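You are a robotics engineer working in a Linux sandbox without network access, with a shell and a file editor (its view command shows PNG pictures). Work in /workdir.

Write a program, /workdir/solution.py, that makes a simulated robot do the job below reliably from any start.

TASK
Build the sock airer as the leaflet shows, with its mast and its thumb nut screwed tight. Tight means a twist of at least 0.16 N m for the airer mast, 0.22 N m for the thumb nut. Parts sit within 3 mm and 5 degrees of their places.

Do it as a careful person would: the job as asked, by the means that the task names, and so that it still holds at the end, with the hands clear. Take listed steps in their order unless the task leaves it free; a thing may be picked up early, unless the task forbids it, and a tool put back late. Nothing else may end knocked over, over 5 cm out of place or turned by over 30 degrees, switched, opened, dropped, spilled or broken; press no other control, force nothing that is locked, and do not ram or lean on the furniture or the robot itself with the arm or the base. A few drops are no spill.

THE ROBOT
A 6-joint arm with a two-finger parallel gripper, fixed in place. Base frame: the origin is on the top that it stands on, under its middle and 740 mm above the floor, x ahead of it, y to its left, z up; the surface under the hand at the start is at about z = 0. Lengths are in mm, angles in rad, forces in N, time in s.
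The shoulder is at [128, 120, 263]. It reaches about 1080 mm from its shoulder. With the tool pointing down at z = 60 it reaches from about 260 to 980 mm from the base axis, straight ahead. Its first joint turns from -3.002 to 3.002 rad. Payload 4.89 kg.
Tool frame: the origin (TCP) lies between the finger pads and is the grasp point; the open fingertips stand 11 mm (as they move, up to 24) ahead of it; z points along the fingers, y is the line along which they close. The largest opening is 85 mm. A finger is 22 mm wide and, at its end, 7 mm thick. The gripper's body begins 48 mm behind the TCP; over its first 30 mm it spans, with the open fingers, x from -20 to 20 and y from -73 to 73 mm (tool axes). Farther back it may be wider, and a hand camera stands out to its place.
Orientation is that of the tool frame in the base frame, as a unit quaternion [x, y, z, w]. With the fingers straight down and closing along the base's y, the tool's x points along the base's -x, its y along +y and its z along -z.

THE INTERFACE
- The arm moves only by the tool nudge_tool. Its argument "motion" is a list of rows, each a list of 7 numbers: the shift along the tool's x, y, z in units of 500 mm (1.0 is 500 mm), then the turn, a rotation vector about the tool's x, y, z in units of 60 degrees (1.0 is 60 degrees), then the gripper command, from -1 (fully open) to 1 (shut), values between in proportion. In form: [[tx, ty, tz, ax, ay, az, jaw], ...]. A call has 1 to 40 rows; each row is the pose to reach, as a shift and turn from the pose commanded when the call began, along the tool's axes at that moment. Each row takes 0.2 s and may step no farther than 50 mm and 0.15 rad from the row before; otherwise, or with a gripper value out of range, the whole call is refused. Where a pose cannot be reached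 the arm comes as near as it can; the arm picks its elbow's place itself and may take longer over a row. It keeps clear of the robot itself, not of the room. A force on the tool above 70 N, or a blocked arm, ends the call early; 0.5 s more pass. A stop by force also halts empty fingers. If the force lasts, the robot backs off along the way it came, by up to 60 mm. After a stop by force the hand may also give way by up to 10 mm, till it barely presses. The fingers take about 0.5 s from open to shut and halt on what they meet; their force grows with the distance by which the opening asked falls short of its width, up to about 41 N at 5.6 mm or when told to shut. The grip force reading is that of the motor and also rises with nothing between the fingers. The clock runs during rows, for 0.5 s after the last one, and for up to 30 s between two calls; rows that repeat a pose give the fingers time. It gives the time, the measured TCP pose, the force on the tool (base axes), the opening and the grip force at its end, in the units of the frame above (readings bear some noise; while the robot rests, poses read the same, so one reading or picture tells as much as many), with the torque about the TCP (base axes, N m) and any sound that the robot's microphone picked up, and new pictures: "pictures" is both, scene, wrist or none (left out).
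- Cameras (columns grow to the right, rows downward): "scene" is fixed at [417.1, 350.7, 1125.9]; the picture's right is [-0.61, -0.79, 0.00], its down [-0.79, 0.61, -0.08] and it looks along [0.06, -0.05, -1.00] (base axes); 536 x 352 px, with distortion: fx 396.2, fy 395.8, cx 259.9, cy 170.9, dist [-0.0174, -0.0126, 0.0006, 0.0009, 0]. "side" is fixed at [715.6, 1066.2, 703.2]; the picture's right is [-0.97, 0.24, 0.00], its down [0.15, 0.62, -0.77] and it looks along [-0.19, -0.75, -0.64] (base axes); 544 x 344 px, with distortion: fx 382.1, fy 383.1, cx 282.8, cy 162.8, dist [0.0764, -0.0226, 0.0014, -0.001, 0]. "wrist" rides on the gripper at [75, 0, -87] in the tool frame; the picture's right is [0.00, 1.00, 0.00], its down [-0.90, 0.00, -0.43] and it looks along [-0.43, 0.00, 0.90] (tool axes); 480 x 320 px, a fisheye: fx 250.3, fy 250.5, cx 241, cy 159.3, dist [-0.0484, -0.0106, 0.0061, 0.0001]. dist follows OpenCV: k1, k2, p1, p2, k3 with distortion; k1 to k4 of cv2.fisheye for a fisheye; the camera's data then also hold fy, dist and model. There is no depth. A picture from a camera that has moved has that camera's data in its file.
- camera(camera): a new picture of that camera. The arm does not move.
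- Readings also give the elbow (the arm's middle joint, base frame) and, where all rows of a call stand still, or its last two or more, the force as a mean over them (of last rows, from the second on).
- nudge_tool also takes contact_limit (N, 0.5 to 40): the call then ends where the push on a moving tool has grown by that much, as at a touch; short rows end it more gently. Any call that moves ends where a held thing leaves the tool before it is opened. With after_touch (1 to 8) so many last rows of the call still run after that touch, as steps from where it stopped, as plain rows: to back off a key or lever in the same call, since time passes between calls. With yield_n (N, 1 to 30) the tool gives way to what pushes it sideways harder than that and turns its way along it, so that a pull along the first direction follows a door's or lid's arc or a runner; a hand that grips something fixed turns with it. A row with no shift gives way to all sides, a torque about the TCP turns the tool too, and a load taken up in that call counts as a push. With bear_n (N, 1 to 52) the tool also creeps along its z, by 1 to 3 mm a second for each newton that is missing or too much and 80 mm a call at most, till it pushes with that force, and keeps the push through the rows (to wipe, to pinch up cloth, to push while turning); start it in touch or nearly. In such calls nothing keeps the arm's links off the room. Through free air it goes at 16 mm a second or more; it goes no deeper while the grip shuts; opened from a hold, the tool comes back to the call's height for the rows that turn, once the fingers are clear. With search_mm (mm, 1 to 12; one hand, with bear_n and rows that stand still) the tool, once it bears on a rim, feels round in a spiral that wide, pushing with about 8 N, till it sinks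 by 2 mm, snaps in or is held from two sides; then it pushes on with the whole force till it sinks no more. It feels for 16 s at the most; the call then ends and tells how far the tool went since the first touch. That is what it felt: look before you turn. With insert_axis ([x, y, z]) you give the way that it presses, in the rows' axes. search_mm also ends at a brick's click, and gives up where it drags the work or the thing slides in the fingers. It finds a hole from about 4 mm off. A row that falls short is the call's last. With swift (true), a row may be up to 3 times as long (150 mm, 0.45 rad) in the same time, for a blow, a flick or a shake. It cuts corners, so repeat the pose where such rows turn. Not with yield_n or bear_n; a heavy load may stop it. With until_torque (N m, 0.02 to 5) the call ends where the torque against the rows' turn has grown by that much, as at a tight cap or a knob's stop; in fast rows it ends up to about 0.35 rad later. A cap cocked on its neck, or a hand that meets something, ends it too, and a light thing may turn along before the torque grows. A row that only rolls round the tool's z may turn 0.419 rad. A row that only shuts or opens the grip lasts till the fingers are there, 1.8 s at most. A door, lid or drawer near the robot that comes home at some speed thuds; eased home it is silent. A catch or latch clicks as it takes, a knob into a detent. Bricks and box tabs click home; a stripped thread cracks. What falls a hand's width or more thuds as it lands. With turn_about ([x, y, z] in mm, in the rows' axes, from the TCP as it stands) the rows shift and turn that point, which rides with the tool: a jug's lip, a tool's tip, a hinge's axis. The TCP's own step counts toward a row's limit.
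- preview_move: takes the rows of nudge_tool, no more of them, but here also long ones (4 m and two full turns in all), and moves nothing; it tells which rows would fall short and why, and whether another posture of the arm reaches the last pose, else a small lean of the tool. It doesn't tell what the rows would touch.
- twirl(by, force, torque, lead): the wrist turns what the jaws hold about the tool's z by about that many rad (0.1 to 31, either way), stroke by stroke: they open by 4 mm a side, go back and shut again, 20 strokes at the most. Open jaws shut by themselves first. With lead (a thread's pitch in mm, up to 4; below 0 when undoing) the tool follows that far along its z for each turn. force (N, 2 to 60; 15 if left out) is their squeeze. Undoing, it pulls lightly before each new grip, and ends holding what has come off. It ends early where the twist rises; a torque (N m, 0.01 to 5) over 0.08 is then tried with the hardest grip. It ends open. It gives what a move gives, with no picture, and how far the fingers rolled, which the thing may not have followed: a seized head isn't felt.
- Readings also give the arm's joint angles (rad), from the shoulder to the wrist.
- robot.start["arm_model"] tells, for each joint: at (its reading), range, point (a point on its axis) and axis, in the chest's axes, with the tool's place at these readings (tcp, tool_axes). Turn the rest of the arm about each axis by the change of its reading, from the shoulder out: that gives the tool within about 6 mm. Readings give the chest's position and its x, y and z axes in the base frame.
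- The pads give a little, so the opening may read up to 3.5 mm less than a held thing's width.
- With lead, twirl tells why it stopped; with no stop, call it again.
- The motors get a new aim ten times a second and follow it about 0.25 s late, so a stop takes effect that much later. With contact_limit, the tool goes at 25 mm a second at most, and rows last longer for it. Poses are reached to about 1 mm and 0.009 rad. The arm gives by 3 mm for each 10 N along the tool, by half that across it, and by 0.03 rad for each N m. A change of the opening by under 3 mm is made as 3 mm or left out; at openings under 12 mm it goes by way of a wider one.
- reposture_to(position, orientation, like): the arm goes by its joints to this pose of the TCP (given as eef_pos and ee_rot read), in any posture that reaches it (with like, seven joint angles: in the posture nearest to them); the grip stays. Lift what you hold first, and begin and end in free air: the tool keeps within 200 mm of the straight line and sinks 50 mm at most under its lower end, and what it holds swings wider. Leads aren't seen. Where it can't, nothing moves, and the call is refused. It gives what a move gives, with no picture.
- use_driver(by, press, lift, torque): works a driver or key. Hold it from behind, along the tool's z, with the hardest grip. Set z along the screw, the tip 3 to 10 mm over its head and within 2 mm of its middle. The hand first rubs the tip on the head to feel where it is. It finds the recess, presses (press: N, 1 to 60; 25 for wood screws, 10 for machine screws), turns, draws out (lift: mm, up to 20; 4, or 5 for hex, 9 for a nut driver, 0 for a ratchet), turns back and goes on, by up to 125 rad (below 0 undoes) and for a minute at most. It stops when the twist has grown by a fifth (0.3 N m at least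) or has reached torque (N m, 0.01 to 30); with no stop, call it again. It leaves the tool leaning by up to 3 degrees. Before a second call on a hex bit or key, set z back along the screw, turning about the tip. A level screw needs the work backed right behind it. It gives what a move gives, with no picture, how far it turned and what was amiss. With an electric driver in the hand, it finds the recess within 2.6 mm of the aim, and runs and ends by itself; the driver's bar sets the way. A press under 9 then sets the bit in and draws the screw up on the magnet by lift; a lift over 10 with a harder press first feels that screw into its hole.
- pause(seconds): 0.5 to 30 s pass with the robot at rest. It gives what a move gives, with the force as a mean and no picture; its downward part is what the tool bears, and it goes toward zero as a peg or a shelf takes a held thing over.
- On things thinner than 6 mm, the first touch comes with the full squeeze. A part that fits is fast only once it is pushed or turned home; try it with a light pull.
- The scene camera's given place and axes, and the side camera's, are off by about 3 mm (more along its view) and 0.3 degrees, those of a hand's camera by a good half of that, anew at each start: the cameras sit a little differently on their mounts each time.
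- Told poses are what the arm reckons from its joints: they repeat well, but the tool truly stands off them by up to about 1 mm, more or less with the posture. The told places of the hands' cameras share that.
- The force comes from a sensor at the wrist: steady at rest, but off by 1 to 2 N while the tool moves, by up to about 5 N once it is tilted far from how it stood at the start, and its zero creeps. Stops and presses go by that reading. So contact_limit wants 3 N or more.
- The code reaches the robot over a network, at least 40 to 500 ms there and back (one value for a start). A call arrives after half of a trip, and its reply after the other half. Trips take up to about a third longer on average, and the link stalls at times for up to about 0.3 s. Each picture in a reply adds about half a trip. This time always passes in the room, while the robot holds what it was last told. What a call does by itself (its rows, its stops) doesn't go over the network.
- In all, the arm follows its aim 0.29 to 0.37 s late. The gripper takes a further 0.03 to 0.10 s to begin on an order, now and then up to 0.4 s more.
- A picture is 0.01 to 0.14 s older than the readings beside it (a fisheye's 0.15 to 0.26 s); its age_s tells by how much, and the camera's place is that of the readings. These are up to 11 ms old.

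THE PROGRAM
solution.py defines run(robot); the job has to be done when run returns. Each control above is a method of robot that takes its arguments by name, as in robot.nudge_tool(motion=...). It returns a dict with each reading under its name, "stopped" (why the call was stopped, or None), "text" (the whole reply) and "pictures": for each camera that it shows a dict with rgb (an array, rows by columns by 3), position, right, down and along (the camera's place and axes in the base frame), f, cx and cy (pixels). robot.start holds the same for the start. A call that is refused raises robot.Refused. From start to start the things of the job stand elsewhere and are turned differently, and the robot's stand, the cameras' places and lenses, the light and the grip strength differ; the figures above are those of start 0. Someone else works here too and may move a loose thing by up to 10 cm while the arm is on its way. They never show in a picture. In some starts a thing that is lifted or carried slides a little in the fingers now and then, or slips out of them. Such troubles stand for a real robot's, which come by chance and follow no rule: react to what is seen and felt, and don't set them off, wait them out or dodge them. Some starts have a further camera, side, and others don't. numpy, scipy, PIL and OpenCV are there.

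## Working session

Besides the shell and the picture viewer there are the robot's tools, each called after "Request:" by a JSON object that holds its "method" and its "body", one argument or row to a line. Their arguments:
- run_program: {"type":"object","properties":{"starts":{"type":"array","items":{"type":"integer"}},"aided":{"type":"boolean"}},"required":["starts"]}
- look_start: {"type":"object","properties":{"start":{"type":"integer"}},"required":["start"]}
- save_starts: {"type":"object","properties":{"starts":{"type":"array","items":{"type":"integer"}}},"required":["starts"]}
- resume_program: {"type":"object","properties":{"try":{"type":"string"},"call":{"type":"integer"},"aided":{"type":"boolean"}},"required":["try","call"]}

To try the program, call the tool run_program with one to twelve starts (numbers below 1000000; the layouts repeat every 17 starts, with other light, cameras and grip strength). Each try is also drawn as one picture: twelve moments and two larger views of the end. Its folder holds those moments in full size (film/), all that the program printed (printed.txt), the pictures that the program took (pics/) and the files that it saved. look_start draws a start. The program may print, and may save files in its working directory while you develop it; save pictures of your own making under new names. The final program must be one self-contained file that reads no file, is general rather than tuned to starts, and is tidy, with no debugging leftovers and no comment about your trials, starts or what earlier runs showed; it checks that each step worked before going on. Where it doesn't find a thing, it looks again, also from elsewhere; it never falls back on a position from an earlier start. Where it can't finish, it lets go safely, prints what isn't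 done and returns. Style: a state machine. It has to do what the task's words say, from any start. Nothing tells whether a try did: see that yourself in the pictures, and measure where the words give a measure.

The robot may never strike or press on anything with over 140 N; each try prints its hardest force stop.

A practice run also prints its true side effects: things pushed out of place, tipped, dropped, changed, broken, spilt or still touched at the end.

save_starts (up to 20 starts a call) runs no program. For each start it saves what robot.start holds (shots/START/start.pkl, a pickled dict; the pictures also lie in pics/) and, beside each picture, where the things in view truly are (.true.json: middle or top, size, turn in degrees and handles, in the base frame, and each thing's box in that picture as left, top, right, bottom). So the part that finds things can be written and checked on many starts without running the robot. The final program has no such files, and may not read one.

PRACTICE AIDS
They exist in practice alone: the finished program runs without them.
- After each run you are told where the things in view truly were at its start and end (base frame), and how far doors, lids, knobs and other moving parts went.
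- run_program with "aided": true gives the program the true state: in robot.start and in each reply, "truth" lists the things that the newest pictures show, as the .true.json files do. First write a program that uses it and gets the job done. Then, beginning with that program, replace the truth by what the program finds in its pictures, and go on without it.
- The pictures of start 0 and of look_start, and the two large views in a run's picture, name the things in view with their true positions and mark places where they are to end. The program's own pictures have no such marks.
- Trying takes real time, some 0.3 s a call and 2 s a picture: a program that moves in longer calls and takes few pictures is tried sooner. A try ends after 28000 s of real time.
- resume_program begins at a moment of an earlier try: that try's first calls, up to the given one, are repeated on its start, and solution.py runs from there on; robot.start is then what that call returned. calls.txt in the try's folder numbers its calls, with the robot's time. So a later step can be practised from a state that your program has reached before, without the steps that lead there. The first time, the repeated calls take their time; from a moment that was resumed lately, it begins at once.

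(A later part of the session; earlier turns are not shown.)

```bash
cd /workdir && cat src/vision.py && cat src/x_arm.py && cat dev.py geo.py mont.py
```

```text
# ---------------------------------------------------------------- pictures

FINGER_REACH = ([0, 18, 26, 34, 41, 50, 58, 70, 85], [24, 24, 23.7, 23, 22.3, 21, 19.4, 16.3, 10.7])


def finger_reach(opening):
    """How far the fingertips stand ahead of the TCP."""
    return float(np.interp(opening, *FINGER_REACH))


def finger_blocks(opening):
    """The fingers as convex blocks, each a list of corners in the tool frame."""
    tip, half = finger_reach(opening), opening / 2
    knuckle = (half + 25.5, tip - 51)
    outlines = [
        (11, [(half, tip), (half + 7.5, tip), (half + 7.5, tip - 38), (half, tip - 38)]),
        (13.5, [(half + 7, tip - 15), (half + 14, tip - 19), (half + 32, tip - 50), (half + 26, tip - 58),
                (half + 2, tip - 45)]),
        (13.5, [(knuckle[0] + 6, knuckle[1]), (knuckle[0] - 6, knuckle[1]), (56, -88), (68, -88), (63, -58)]),
        (19.5, [(half + 13, tip - 39), (half + 1, tip - 39), (6, -78), (22, -78), knuckle]),
    ]
    return [np.array([(x, side * y, z) for y, z in outline for x in (-depth, depth)])
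            for side in (-1, 1) for depth, outline in outlines]


class View:
    """A picture with the camera that took it."""

    def __init__(self, picture, tool=None, opening=None, mount=Pose()):
        self.lens, self.tool, self.opening = picture, tool, opening
        self.told = Pose(picture["position"], np.column_stack([picture[k] for k in ("right", "down", "along")]))
        self.camera = self.told @ mount
        self.rgb = np.asarray(picture["rgb"], np.float32)
        self.colours = {}
        self.usable = self._usable()

    def _usable(self):
        """Mask of the pixels that show the room rather than the lens's rim or the hand."""
        mask = np.zeros(self.rgb.shape[:2], np.uint8)
        mask[3:-3, 3:-3] = 1
        if self.tool is not None:
            rows, cols = np.indices(mask.shape)
            mask[np.hypot(cols - self.lens["cx"], rows - self.lens["cy"]) > 0.97 * self.lens["f"]] = 0
            hand = (rows > self.project(self.tool((38, 0, -62)))[1]).astype(np.uint8)
            for block in finger_blocks(self.opening):
                cv2.fillConvexPoly(hand, cv2.convexHull(self.project(self.tool(block)).round().astype(np.int32)), 1)
            mask[cv2.dilate(hand, np.ones((9, 9), np.uint8)) > 0] = 0
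        return mask.astype(np.float32)

    def project(self, points, camera=None):
        camera, lens, k = camera or self.camera, self.lens, self.lens["dist"]
        x, y, z = np.moveaxis((points - camera.p) @ camera.R, -1, 0)
        if lens["model"] == "fisheye":
            r = np.hypot(x, y) + 1e-9
            t = np.arctan2(r, z)
            t2 = np.minimum(t * t, 2.0)
            scale = t * (1 + t2 * (k[0] + t2 * (k[1] + t2 * (k[2] + t2 * k[3])))) / r
            u, v = x * scale, y * scale
        else:
            x, y = x / np.maximum(z, 1), y / np.maximum(z, 1)
            r2 = np.minimum(x * x + y * y, 1.5)
            scale = 1 + r2 * (k[0] + r2 * (k[1] + r2 * k[4]))
            u = x * scale + 2 * k[2] * x * y + k[3] * (r2 + 2 * x * x)
            v = y * scale + k[2] * (r2 + 2 * y * y) + 2 * k[3] * x * y
        return np.stack([lens["cx"] + lens["f"] * u, lens["cy"] + lens["fy"] * v], -1)

    @staticmethod
    def sample(image, uv):
        """The image's values at pixel positions of any shape; zero outside it."""
        grid = np.clip(uv, -9, 9999).reshape(len(uv), -1, 2).astype(np.float32)
        values = cv2.remap(image, grid, None, cv2.INTER_LINEAR)
        return values.reshape(uv.shape[:-1] + image.shape[2:])

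    def colour(self, name):
        """How well each pixel matches a named colour, from 0 to 1."""
        if not self.colours:
            self.colours = colour_maps(self.rgb)
        return self.colours[name]


def ramp(value, low, high):
    return np.clip((value - low) / (high - low), 0, 1).astype(np.float32)


def colour_maps(rgb):
    r, g, b = np.moveaxis(cv2.GaussianBlur(rgb, (0, 0), 0.7) + 6, -1, 0)
    teal, warm, blueness = (g - r) / (g + r), (g - b) / (g + b), (b - g) / (b + g)
    blue = ramp(blueness, 0.10, 0.18) * ramp((b - r) / (b + r), 0.2, 0.3)
    table = ramp(teal, 0.045, 0.105) * (1 - blue)
    level = np.median(g[table > 0.9]) if (table > 0.9).any() else 110.0
    neutral = (1 - table) * (1 - blue) * ramp(teal, -0.2, -0.12)
    return {
        "table": table,
        "thing": 1 - table,
        "blue": blue,
        "red": ramp(-teal, 0.14, 0.26),
        "yellow": ramp(warm, 0.27, 0.40) * ramp(teal, -0.2, -0.13),
        "wood": ramp(warm, 0.06, 0.11) * ramp(-teal, 0.0, 0.03) * ramp(g / level, 0.3, 0.5),
        "white": neutral * ramp(g / level, 0.9, 1.15) * ramp(-warm, -0.12, -0.07),
        "grey": neutral * ramp(-g / level, -1.3, -1.05) * ramp(-warm, -0.14, -0.08),
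        "black": ramp(-g / level, -0.75, -0.5) * np.maximum(neutral, ramp(-g, -34, -22)),
    }


# ---------------------------------------------------------------- shapes and their fit to pictures

class Shape:
    """A part's edges in its own frame. Each is a point, a tangent and the normals of its two faces."""

    def __init__(self):
        self.rows, self.colours, self.bodies = [], [], []

    def _add(self, point, tangent, first, second, colour, kind):
        self.rows.append([*point, *tangent, *first, *second, kind])
        self.colours.append(colour)

    def prism(self, corners, low, high, colour, crease=False, hole=False, pitch=2.0):
        """An upright prism over an anticlockwise outline; of a hole, only the upper rim is kept."""
        corners = np.array([(x, y, 0.0) for x, y in corners])
        sides = np.roll(corners, -1, 0) - corners
        normals = np.array([np.cross(unit(side), UP) for side in sides])
        for i, (corner, side, normal) in enumerate(zip(corners, sides, normals)):
            count = max(1, int(np.linalg.norm(side) / pitch))
            margin = 0.5 if count == 1 else 1.5 / np.linalg.norm(side)
            for t in np.linspace(margin, 1 - margin, count):
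                point = corner + t * side
                if hole:
                    self._add(point + high * UP, unit(side), UP, -normal, colour, HOLE)
                    continue
                self._add(point + high * UP, unit(side), UP, normal, colour, CREASE if crease else OUTLINE)
                self._add(point + low * UP, unit(side), -UP, normal, colour, OUTLINE)
            if not hole:
                for z in np.arange(low + 1.5, high - 1, pitch):
                    self._add(corner + z * UP, UP, normals[i - 1], normal, colour, OUTLINE)
        return self

    def cylinder(self, diameter, low, high, colour, **options):
        count = int(np.clip(diameter * 1.5, 24, 110))
        radius = diameter / 2 * (1 + 2.5 / count ** 2)
        if not options.get("hole"):
            self.bodies.append((diameter / 2, low, high))
        return self.prism([radius * heading(2 * math.pi * i / count)[:2] for i in range(count)],
                          low, high, colour, **options)

    def seen_from(self, eye, inner):
        """Points, tangents, outward directions and colours of the edges that show from the eye."""
        rows = np.array(self.rows)
        point, tangent, first, second, kind = rows[:, :3], rows[:, 3:6], rows[:, 6:9], rows[:, 9:12], rows[:, 12]
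        sight = eye - point
        sight /= np.linalg.norm(sight, axis=1)[:, None]
        front, other = (sight * first).sum(1) > 0, (sight * second).sum(1) > 0
        outline = (front != other) & (kind != HOLE)
        if len(self.bodies) > 1:
            index = np.flatnonzero(outline)
            steps = np.r_[-np.arange(1, 60, 1.5), np.arange(1, 60, 1.5)]
            line = point[index, None] + steps[:, None] * sight[index, None]
            radius, z = np.hypot(line[..., 0], line[..., 1]), line[..., 2]
            for body, low, high in self.bodies:
                outline[index[((radius < body - 0.3) & (z > low + 0.2) & (z < high - 0.2)).any(1)]] = False
        keep = outline | (inner & front & ((kind == HOLE) | (other & (kind == CREASE))))
        outward = np.where(outline[:, None], first + second, second)
        return point[keep], tangent[keep], outward[keep], np.array(self.colours)[keep]


OUTLINE, CREASE, HOLE = range(3)


def match_edges(view, shape, pose, reach, fine):
    """Pairs the shape's edges with the picture's: by colour from afar, by contrast when fine.

    Gives the model points, the pixels found for them, the normals there, and the share that was found.
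    """
    point, tangent, outward, colour = shape.seen_from(pose.inv()(view.camera.p), fine)
    uv = view.project(pose(point))
    along = view.project(pose(point + 0.3 * tangent)) - uv
    along /= np.linalg.norm(along, axis=1)[:, None] + 1e-9
    normal = np.column_stack([along[:, 1], -along[:, 0]])
    normal *= np.sign(((view.project(pose(point + 0.3 * outward)) - uv) * normal).sum(1) + 1e-12)[:, None]
    shown = view.sample(view.usable, uv) > 0.99
    point, uv, along, normal, colour = (a[shown] for a in (point, uv, along, normal, colour))
    if not len(point):
        return point, uv, normal, 0.0
    offsets = np.arange(-reach - 3, reach + 3.01, 0.5)
    line = uv[:, None] + offsets[:, None] * normal[:, None]
    match = np.zeros(line.shape[:2], np.float32)
    for name in set(colour):
        match[colour == name] = view.sample(view.colour(name), line[colour == name])
    inside, outside = match[:, :-8], match[:, 8:]
    if fine:
        profile = sum(view.sample(view.rgb, line + shift * along[:, None]) for shift in (-0.8, 0, 0.8)) / 3
        strength = np.linalg.norm(profile[:, 5:-3] - profile[:, 3:-5], axis=2) / 40
        score = strength * (0.15 + inside)
    else:
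        strength = score = (inside - outside + match[:, 2:-6] - match[:, 6:-2]) / 3
    offsets = offsets[4:-4]
    score = score * (view.sample(view.usable, line[:, 4:-4]) > 0.5) * np.exp(-0.35 * (offsets / reach) ** 2)
    peaks = (strength[:, 1:-1] >= strength[:, :-2]) & (strength[:, 1:-1] >= strength[:, 2:])
    best = 1 + np.argmax(score[:, 1:-1] * peaks, 1)
    index = np.arange(len(best))
    before, peak, after = (strength[index, best + i] for i in (-1, 0, 1))
    offset = offsets[best] + np.clip(0.25 * (after - before) / (2 * peak - before - after + 1e-6), -0.5, 0.5)
    good = peaks[index, best - 1] & (score[index, best] > 0.17)
    return point[good], (uv + offset[:, None] * normal)[good], normal[good], len(point)


@dataclass
class Fit:
    pose: Pose
    share: float
    count: int

    def good(self, share=0.5, count=18):
        return self.share >= share and self.count >= count


COARSE = [(16, False), (9, False), (4, False)]
FINE = [(2.5, True), (1.5, True), (1.5, True)]


def fit_shape(views, shape, pose, slack, stages=COARSE + FINE, about=None):
    """Moves a shape's pose till its edges lie on those in the pictures.

    slack is how far it may be off, in mm along and rad round the axes of the frame `about`
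    (the base's axes at the shape's origin if left out); a zero holds that freedom fixed.
    """
    about = about or Pose(pose.p)
    slack = np.array(slack, float)
    free, local = slack > 0, about.inv() @ pose

    def moved(x):
        step = np.zeros(6)
        step[free] = x * slack[free]
        return about @ Pose(step[:3], turn(step[3:])) @ local

    def misses(x):
        at = moved(x)
        return np.concatenate([((view.project(at(point)) - uv) * normal).sum(1)
                               for view, (point, uv, normal, _) in zip(views, pairs)])

    x = np.zeros(free.sum())
    for reach, fine in stages:
        pairs = [match_edges(view, shape, moved(x), reach, fine) for view in views]
        if sum(len(pair[0]) for pair in pairs) < 8:
            return Fit(moved(x), 0.0, 0)
        scale = 0.3 * reach
        for _ in range(5):
            miss = misses(x)
            slope = np.column_stack([(misses(x + 1e-3 * e) - miss) / 1e-3 for e in np.eye(len(x))])
            weight = 1 / (1 + (miss / scale) ** 2) / (0.5 * reach) ** 2
            x = x - np.linalg.solve(slope.T @ (weight[:, None] * slope) + np.eye(len(x)), slope.T @ (weight * miss) + x)
    count = int((np.abs(misses(x)) < 0.9).sum())
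    return Fit(moved(x), count / sum(pair[3] for pair in pairs), count)


def box_outline(x0, x1, width, angle=0.0):
    return [(turn(angle * UP) @ (x, y, 0))[:2] for x, y in ((x0, -width / 2), (x1, -width / 2), (x1, width / 2), (x0, width / 2))]


def crown_shape():
    shape = Shape().cylinder(58, 0, 24, "red", crease=True).cylinder(10.8, 0, 24, "red", hole=True)
    for i in range(6):
        shape.prism(box_outline(12.5, 25.5, 9, i * math.pi / 3), 0, 24, "red", hole=True)
    return shape

import pickle
class Arm:
    def __init__(self, robot):
        self.robot = robot; self.kin = Kinematics(robot.start); self.opening = 85.0
        self.read(robot.start); self.n=0
    def read(self, reply):
        self.reply = reply
        self.pose = Pose(reply["eef_pos"], Rotation.from_quat(reply["ee_rot"]).as_matrix())
        self.q = np.array(reply["joint angles"])[[0, 1, 3, 4, 5, 6]]
        self.force=np.array(reply['contact_force']); self.width=reply['gripper_width']
        return reply
    def rows(self, poses):
        home = self.pose.inv(); jaw = 1 - self.opening / 42.5
        return [[*map(float, (home @ p).p / 500), *map(float, rotvec((home @ p).R) / (math.pi / 3)), float(jaw)] for p in poses]
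    def follow(self, path, step=45, hold=1, **options):
        poses, last = [], self.pose
        for goal in path:
            d, a = last.gap(goal); n = max(1, math.ceil(d / step), math.ceil(a / 0.13))
            poses += [last.toward(goal, (i + 1) / n) for i in range(n)]; last = goal
        poses += [last] * hold
        while poses:
            n=min(len(poses),40)
            for i in range(n):
                if self.pose.gap(poses[i])[1]>2.5: n=i; break
            self.read(self.robot.nudge_tool(motion=self.rows(poses[:n]), **options)); poses = poses[n:]
            if self.reply["stopped"]:
                print('STOP', self.reply['stopped']); return False
        return True
    def settle(self, goal, tol=0.2, verbose=False):
        for _ in range(4):
            d, a = self.pose.gap(goal)
            if verbose: print('   err', (self.pose.p-goal.p).round(2), round(a,4))
            if d < tol and a < 0.003: return
            self.follow([goal])
    def travel(self, goal, z=260):
        a, b = self.pose.at_height(max(z, self.pose.p[2])), goal.at_height(max(z, goal.p[2]))
        qa, qb = self.kin.solve(a), self.kin.solve(b)
        mid = [self.kin.chain(qa + (qb - qa) * t)[0] for t in np.linspace(0, 1, 8)[1:-1]] if qa is not None and qb is not None else []
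        if not mid: print('no IK', qa, qb)
        return self.follow([a] + mid + [b, goal])
    def grip(self, opening):
        self.opening = opening
        self.read(self.robot.nudge_tool(motion=self.rows([self.pose]*2)))
    def snap(self, name, cam='wrist'):
        o = self.robot.camera(camera=cam); pic = o['pictures'][cam]
        pickle.dump((pic, self.pose.p, self.pose.R, o.get('truth'), self.width), open(f'{name}.pkl', 'wb'))
        cv2.imwrite(f'{name}.png', pic['rgb'][:, :, ::-1]); return pic
    def say(self, tag):
        r=self.reply; print(tag, 'p', r['eef_pos'], 'F', r['contact_force'], 'T', r['torque'], 'w', r['gripper_width'], r['gripper_force'], 'q', self.q.round(2))
def truth(reply,name):
    return [t for t in reply['truth'] if t['name']==name]
import pickle,sys,glob,json,os
import numpy as np, cv2
from mont import mont
def loadsrc(*names):
    g={}
    exec(compile(''.join(open(f'/workdir/src/{n}.py').read() for n in names),'src','exec'),g); return g
def overlay(S,view,shape,pose,scale=4,margin=25,fine=True,box=None):
    pt,t,o,c=shape.seen_from(pose.inv()(view.camera.p),fine); uv=view.project(pose(pt))
    H,W=view.rgb.shape[:2]
    x0,y0=np.clip(uv.min(0)-margin,0,[W-20,H-20]).astype(int); x1,y1=np.clip(uv.max(0)+margin,[x0+20,y0+20],[W,H]).astype(int)
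    if box: x0,y0,x1,y1=box
    im=(view.rgb*(0.6+0.4*view.usable[...,None]))[y0:y1,x0:x1,::-1].astype(np.uint8)
    im=cv2.resize(im,None,fx=scale,fy=scale,interpolation=cv2.INTER_CUBIC)
    f=lambda p:tuple(int(round(v)) for v in (p-[x0,y0]+0.5)*scale-0.5)
    for p in uv: cv2.circle(im,f(p),1,(255,0,255),-1)
    P,U,N,n=S['match_edges'](view,shape,pose,1.5,fine)
    for p in U: cv2.circle(im,f(p),1,(0,255,0),-1)
    return im
import numpy as np, cv2, pickle
def project(pic,P):
    P=np.asarray(P,float); d=P-pic['position']
    x,y,z=d@pic['right'],d@pic['down'],d@pic['along']; k=pic['dist']
    if pic['model']=='fisheye':
        r=np.hypot(x,y)+1e-9; t=np.arctan2(r,z); t2=t*t
        s=t*(1+t2*(k[0]+t2*(k[1]+t2*(k[2]+t2*k[3]))))/r; u,v=x*s,y*s
    else:
        x,y=x/z,y/z; r2=x*x+y*y; s=1+r2*(k[0]+r2*(k[1]+r2*k[4]))
        u=x*s+2*k[2]*x*y+k[3]*(r2+2*x*x); v=y*s+k[2]*(r2+2*y*y)+2*k[3]*x*y
    return np.stack([pic['cx']+pic['f']*u,pic['cy']+pic['fy']*v],-1)
def rect(pic,o,ex,ey,xr,yr,s=6,grid=10,gamma=1.0):
    """plane through o; picture right = ex, up = ey"""
    xs=np.arange(xr[0],xr[1],1/s); ys=np.arange(yr[1],yr[0],-1/s)
    X,Y=np.meshgrid(xs,ys); P=np.array(o,float)+X[...,None]*np.array(ex,float)+Y[...,None]*np.array(ey,float)
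    uv=project(pic,P).astype(np.float32)
    im=cv2.remap(np.ascontiguousarray(pic['rgb'][:,:,::-1]),uv[...,0],uv[...,1],cv2.INTER_CUBIC)
    if gamma!=1: im=(255*(im/255.)**gamma).astype(np.uint8)
    if grid:
        ov=im.copy()
        for x in np.arange(np.ceil(xr[0]/grid)*grid,xr[1],grid):
            c=int(round((x-xr[0])*s)); cv2.line(ov,(c,0),(c,im.shape[0]),(255,0,255),1); cv2.putText(im,'%d'%x,(c+1,im.shape[0]-3),0,0.35,(0,255,255),1);cv2.putText(ov,'%d'%x,(c+1,im.shape[0]-3),0,0.35,(0,255,255),1)
        for y in np.arange(np.ceil(yr[0]/grid)*grid,yr[1],grid):
            c=int(round((yr[1]-y)*s)); cv2.line(ov,(0,c),(im.shape[1],c),(255,0,255),1); cv2.putText(im,'%d'%y,(1,c-2),0,0.35,(0,255,255),1);cv2.putText(ov,'%d'%y,(1,c-2),0,0.35,(0,255,255),1)
        im=cv2.addWeighted(im,0.65,ov,0.35,0)
    return im
def load(f): return pickle.load(open(f,'rb'))
import cv2,numpy as np,sys
def mont(files,out,crop=None,scale=2,cols=2):
    ims=[]
    for f in files:
        im=cv2.imread(f) if isinstance(f,str) else f
        if crop: im=im[crop[1]:crop[3],crop[0]:crop[2]]
        im=cv2.resize(im,None,fx=scale,fy=scale,interpolation=cv2.INTER_CUBIC)
        if isinstance(f,str): cv2.putText(im,f.split('/')[-1],(3,14),0,0.5,(255,0,255),1)
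        ims.append(im)
    h=max(i.shape[0] for i in ims); w=max(i.shape[1] for i in ims)
    ims=[cv2.copyMakeBorder(i,0,h-i.shape[0],0,w-i.shape[1],0) for i in ims]
    while len(ims)%cols: ims.append(np.zeros_like(ims[0]))
    cv2.imwrite(out,np.vstack([np.hstack(ims[i:i+cols]) for i in range(0,len(ims),cols)]))
```

View /workdir/start0/pics/000_scene.png

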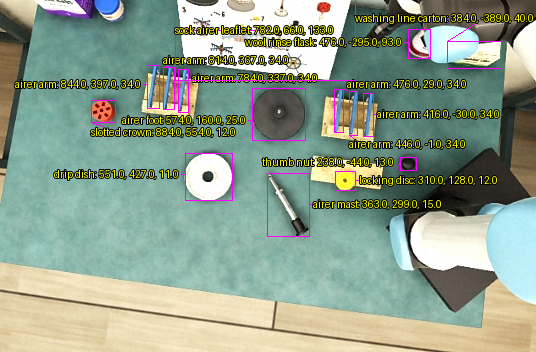

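```bash
cd /workdir && head -c 1500 runs/010_start2/printed.txt; echo; cat ex7.py; cat ex5.py | head -60; cat t1.py; head -c 3500 v/truth.txt
```

```text
{'stopped': None, 'text': "would fall short: row 2, 3 (row 2: the arm would meet the robot's body; short by 108.0 mm and 0.0 rad; another posture of the arm reaches the last pose)", 'would fall short': "row 2, 3 (row 2: the arm would meet the robot's body; short by 108.0 mm and 0.0 rad; another posture of the arm reaches the last pose)", 'truth': [{'name': 'airer foot', 'centre': [681.0, 213.0, 25.0], 'size': [150.0, 150.0, 50.0], 'yaw': 77.0, 'tilt': 0, 'foot_top_z': [0.0, 51.0]}, {'name': 'drip dish', 'centre': [439.0, 309.0, 11.0], 'size': [132.0, 132.0, 22.0], 'yaw': -110.0, 'tilt': 0, 'foot_top_z': [0.0, 22.0]}, {'name': 'slotted crown', 'centre': [713.0, 552.0, 12.0], 'size': [57.0, 58.0, 24.0], 'yaw': -4.0, 'tilt': 0, 'foot_top_z': [0.0, 24.0]}, {'name': 'airer arm', 'centre': [879.0, 361.0, 34.0], 'size': [118.0, 8.0, 41.0], 'yaw': -45.0, 'tilt': 0, 'foot_top_z': [13.0, 54.0]}, {'name': 'airer arm', 'centre': [849.0, 332.0, 34.0], 'size': [118.0, 8.0, 41.0], 'yaw': -45.0, 'tilt': 0, 'foot_top_z': [13.0, 54.0]}, {'name': 'airer arm', 'centre': [820.0, 302.0, 34.0], 'size': [118.0, 8.0, 41.0], 'yaw': -45.0, 'tilt': 0, 'foot_top_z': [13.0, 54.0]}, {'name': 'airer arm', 'centre': [511.0, -6.0, 34.0], 'size': [118.0, 8.0, 41.0], 'yaw': -45.0, 'tilt': 0, 'foot_top_z': [13.0, 54.0]}, {'name': 'airer arm', 'centre': [482.0, -36.0, 34.0], 'size': [118.0, 8.0, 41.0], 'yaw': -45.0, 'tilt': 0, 'foot_top_z': [13.0, 54.0]}, {'name': 'airer arm', 'centre': [452.0, -66.0, 34.0], 'siz
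def run(robot):
    a=Arm(robot); k=a.kin
    a.travel(Pose([450,0,260],pointing_down(math.pi)))
    r=robot.preview_move(motion=a.rows([Pose([400,0,100],pointing_down(math.pi)),Pose([230,0,40],pointing_down(math.pi)),Pose([400,0,100],pointing_down(math.pi))])); print(r)
    r=robot.preview_move(motion=a.rows([Pose([400,0,100],pointing_down(math.pi))])); print(r)
    rng=np.random.default_rng(0); out=[]
    while len(out)<400:
        b=rng.uniform(-1.9,1.2); rad=rng.uniform(150,480); p=np.array([60,0,0])+rad*heading(b)+[0,0,rng.choice([25,25,80,200])]
        R=turn(rng.uniform(0,0.9)*heading(rng.uniform(-3.2,3.2)))@pointing_down(rng.uniform(-3.14,3.14)); g=Pose(p,R); q=k.solve(g)
        if q is None or (-150<p[0]<180 and -240<p[1]<150): continue
        qs=[a.q+(q-a.q)*t for t in (0.25,0.5,0.75)]
        path=[k.chain(x)[0] for x in qs]+[g]
        try: r=robot.preview_move(motion=a.rows(path)); out.append((p,R,q,r['text']))
        except robot.Refused as e: print('refused',e); out.append((p,R,q,'refused'))
    pickle.dump(out,open('prev.pkl','wb'))
def tail(a): print('   ',a.reply['text'].split('chest axes')[1].split('\n',1)[-1][:600])
def run(robot):
    a=Arm(robot); k=a.kin
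    side=robot.start['pictures']['side']; print(side['position'],side['along'])
    b=bearing(side['right'])
    for i,yaw in enumerate((b,b+math.pi/2)):
        a.travel(Pose([720,520,260],pointing_down(yaw))); a.snap(f'hand{i}','side'); a.snap(f'handtop{i}','scene')
    foot=np.array([681,213,0.]); R=pointing_down(math.pi)
    a.opening=62; g=Pose([439,309,27.5],R); a.travel(g,150); a.settle(g,0.8); a.grip(0); a.say('dish'); a.snap('dish_held')
    a.travel(Pose(foot+[0,0,85],R),100); a.snap('dish_over')
    a.follow([Pose(foot+[0,0,30],R)],contact_limit=5,step=5); a.say('dish down')
    a.grip(62); a.follow([a.pose.at_height(120)]); a.snap('dish_on')
    ax=unit(heading(math.radians(-136))-0.053*UP); c=np.array([457,98,15.])
    mast=Pose(c-97*ax,axes(ax,UP))
    R=axes(unit(-ax*0.707-mast.R[:,0]*0.707),-ax); g=Pose(mast([11,0,75]),R)
    a.opening=34; a.travel(g.shifted(-50*R[:,2]),200); a.snap('mast_pre'); a.follow([g],step=15); a.settle(g,0.8); a.say('at mast'); a.grip(0); a.say('mast'); a.snap('mast_held')
    held=a.pose.inv()@mast
    a.follow([a.pose.at_height(150)]); a.say('lifted')
    T=Pose(foot+[0,0,70],axes(UP,heading(math.radians(180))))
    g=T@held.inv(); print(g.p,k.solve(g)); a.travel(g,220); a.settle(g,0.8); a.snap('mast_over'); a.snap('mast_over_s','side'); print(truth(a.robot.camera(camera='scene'),'airer mast'))
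    a.follow([g.shifted([0,0,-45])],contact_limit=5,step=4); a.say('mast down'); print((a.pose@held).p); a.snap('mast_touch')
from dev import *
S=loadsrc('kin','vision'); globals().update(S)
d='runs/006_start2/'
sh=crown_shape(); V=[]; fits=[]
for i in range(10):
    pic,p,R,T,w=pickle.load(open(d+f'cal{i}.pkl','rb')); v=View(pic,Pose(p,R),w); V.append(v)
    f=fit_shape([v],sh,Pose([715,549,0],turn(math.radians(-4)*UP)),[30,30,0,0,0,0.2]); fits.append(f)
    f2=fit_shape([v],sh,f.pose,[30,30,10,0.2,0.2,0.2],FINE)
    print(i,f.pose.p.round(2),np.degrees(rotvec(f.pose.R)).round(2),round(f.share,2),f.count,'|',f2.pose([0,0,24]).round(2),np.degrees(rotvec(f2.pose.R)).round(2), (v.told.p-v.tool([75,0,-87])).round(2))
pairs=[match_edges(v,sh,f.pose,1.5,True) for v,f in zip(V,fits)]
def res(x,mode):
    M=Pose(x[:3],turn(x[3:6])); P=Pose([713+x[6],552+x[7],x[8]],turn((math.radians(-4)+x[9])*UP)); out=[]
    for v,(pt,uv,n,_) in zip(V,pairs):
        cam=v.told if mode==0 else Pose(v.tool([75,0,-87]),v.told.R)
        cam=cam@M
        q=v.project(P(pt),cam); q=(q-[v.lens['cx'],v.lens['cy']])*(1+(x[10] if len(x)>10 else 0))+[v.lens['cx'],v.lens['cy']]
        out.append(((q-uv)*n).sum(1))
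    return np.concatenate(out+[x[:3]/2,x[3:6]/0.004,[x[8]/0.5]])
for mode in (0,1):
  for n in (10,11):
    r=least_squares(res,np.zeros(n),args=(mode,),loss='soft_l1',f_scale=0.5,x_scale=[1,1,1,.004,.004,.004,1,1,1,.01,.01][:n]); print(mode,r.x.round(4),r.cost,np.std(r.fun))
    M=Pose(r.x[:3],turn(r.x[3:6]))
    if n==10:
      for v,f in zip(V,fits):
        v.camera=(v.told if mode==0 else Pose(v.tool([75,0,-87]),v.told.R))@M
        print(fit_shape([v],sh,f.pose,[30,30,0,0,0,0.2],FINE).pose.p[:2].round(2),end=' ')
      print()
      for v in V: v.camera=v.told
mont([overlay(S,V[i],sh,fits[i].pose) for i in (0,1)]+[(V[0].rgb*(0.4+0.6*V[0].usable[...,None]))[...,::-1].astype(np.uint8)],'v/a.png',None,1,3)
== 0 [541.2, -118.6, 254.8] [0.0, 1.0, 0.0, 0.0] [-0.515, 0.082, 0.0, 1.995, 2.075, 1.571, -0.515] ['scene', 'wrist', 'side'] [-0.2, 0.0, 262.8]
   airer foot [574, 160, 25] r=595 [150, 150, 50] 113.0 0 [0.0, 51.0] {}
   drip dish [551, 427, 11] r=697 [132, 132, 22] 46.0 0 [0.0, 22.0] {}
   slotted crown [884, 554, 12] r=1043 [57, 58, 24] 68.0 0 [0.0, 24.0] {}
   airer arm [844, 397, 34] r=932 [118, 8, 41] -45.0 0 [13.0, 54.0] {}
   airer arm [814, 367, 34] r=892 [118, 8, 41] -45.0 0 [13.0, 54.0] {}
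   airer arm [784, 337, 34] r=853 [118, 8, 41] -45.0 0 [13.0, 54.0] {}
   airer arm [476, 29, 34] r=476 [118, 8, 41] -45.0 0 [13.0, 54.0] {}
   airer arm [446, -1, 34] r=446 [118, 8, 41] -45.0 0 [13.0, 54.0] {}
   airer arm [416, -30, 34] r=417 [118, 8, 41] -45.0 0 [13.0, 54.0] {}
   locking disc [310, 128, 12] r=335 [54, 54, 8] -159.0 0 [8.0, 16.0] {}
   airer mast [363, 299, 15] r=470 [40, 40, 194] -7.0 93 [-10.0, 40.0] {}
   thumb nut [238, -44, 13] r=242 [34, 34, 25] 174.0 0 [0.0, 25.0] {}
   sock airer leaflet [782, 66, 133] r=784 [420, 193, 265] -134.0 0 [0.0, 265.0] {}
== 1 [191.7, -397.7, 343.0] [0.0, 1.0, -0.001, 0.0] [-1.576, -0.199, 0.0, 2.012, 1.817, 1.571, -1.576] ['scene', 'wrist', 'side'] [-0.1, 0.1, 263.0]
   airer foot [375, -539, 25] r=656 [150, 150, 50] 80.0 0 [0.0, 51.0] {}
   drip dish [134, -429, 11] r=449 [132, 132, 22] 65.0 0 [0.0, 22.0] {}
   slotted crown [215, -232, 12] r=316 [57, 58, 24] 44.0 0 [0.0, 24.0] {}
   airer arm [416, -223, 34] r=472 [118, 8, 41] 0.0 0 [13.0, 54.0] {}
   airer arm [416, -265, 34] r=493 [118, 8, 41] 0.0 0 [13.0, 54.0] {}
   airer arm [416, -307, 34] r=517 [118, 8, 41] 0.0 0 [13.0, 54.0] {}
   airer arm [416, -743, 34] r=851 [118, 8, 41] 0.0 0 [13.0, 54.0] {}
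   airer arm [416, -785, 34] r=888 [118, 8, 41] 0.0 0 [13.0, 54.0] {}
   airer arm [416, -827, 34] r=925 [118, 8, 41] 0.0 0 [13.0, 54.0] {}
   locking disc [233, -797, 12] r=830 [54, 54, 8] 64.0 0 [8.0, 16.0] {}
   airer mast [91, -688, 15] r=693 [40, 40, 194] -94.0 93 [-10.0, 40.0] {}
   thumb nut [206, -566, 13] r=602 [34, 34, 25] -15.0 0 [0.0, 25.0] {}
== 2 [555.7, -252.1, 320.8] [-0.001, 1.0, 0.001, -0.001] [-0.714, 0.157, 0.0, 1.723, 1.88, 1.571, -0.716] ['scene', 'wrist', 'side'] [-0.1, 0.0, 263.1]
   airer foot [681, 213, 25] r=713 [150, 150, 50] 77.0 0 [0.0, 51.0] {}
   drip dish [439, 309, 11] r=536 [132, 132, 22] -110.0 0 [0.0, 22.0] {}
   slotted crown [713, 552, 12] r=901 [57, 58, 24] -4.0 0 [0.0, 24.0] {}
   airer arm [879, 361, 34] r=950 [118, 8, 41] -45.0 0 [13.0, 54.0] {}
   airer arm [849, 332, 34] r=911 [118, 8, 41] -45.0 0 [13.0, 54.0] {}
   airer arm [820, 302, 34] r=873 [118, 8, 41] -45.0 0 [13.0, 54.0] {}
   airer arm [511, -6, 34] r=511 [118, 8, 41] -45.0 0 [13.0, 54.0] {}
   airer arm [482, -36, 34] r=483 [118, 8, 41] -45.0 0 [13.0, 54.0] {}
   airer arm [452, -66, 34] r=456 [118, 8, 41] -45.0 0 [13.0, 54.0] {}
   locking disc [618, 44, 4] r=619 [54, 54, 8] -134.0 0 [0.0, 8.0] {}
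   airer mast [457, 98, 15] r=467 [40, 40, 194] -136.0 93 [-10.0, 40.0] {}
   thumb nut [337, 205, 13] r=394 [34, 34, 25] -46.0 0 [0.0, 25.0] {}
   sock airer leaflet [807, 3, 133] r=807 [420, 193, 265] -134.0 0 [0.0, 265.0] {}
== 3 [462.8, 53.8, 306.7] [0.001, 1.0, 0.0, 0.0] [-0.202, -0.204, 0.0, 2.114, 1.911, 1.571, -0.202] ['scene', 'wrist', 'side'] [0.1, -0.0, 263.0]
   airer foot [578, 169, 25] r=602 [150, 150, 50] 142.0 0 [0.0, 51.0] {}
   drip dish [524, 424, 11] r=674 [132, 132, 22] -123.0 0 [0.0, 22.0] {}
   slotted crown [390
```

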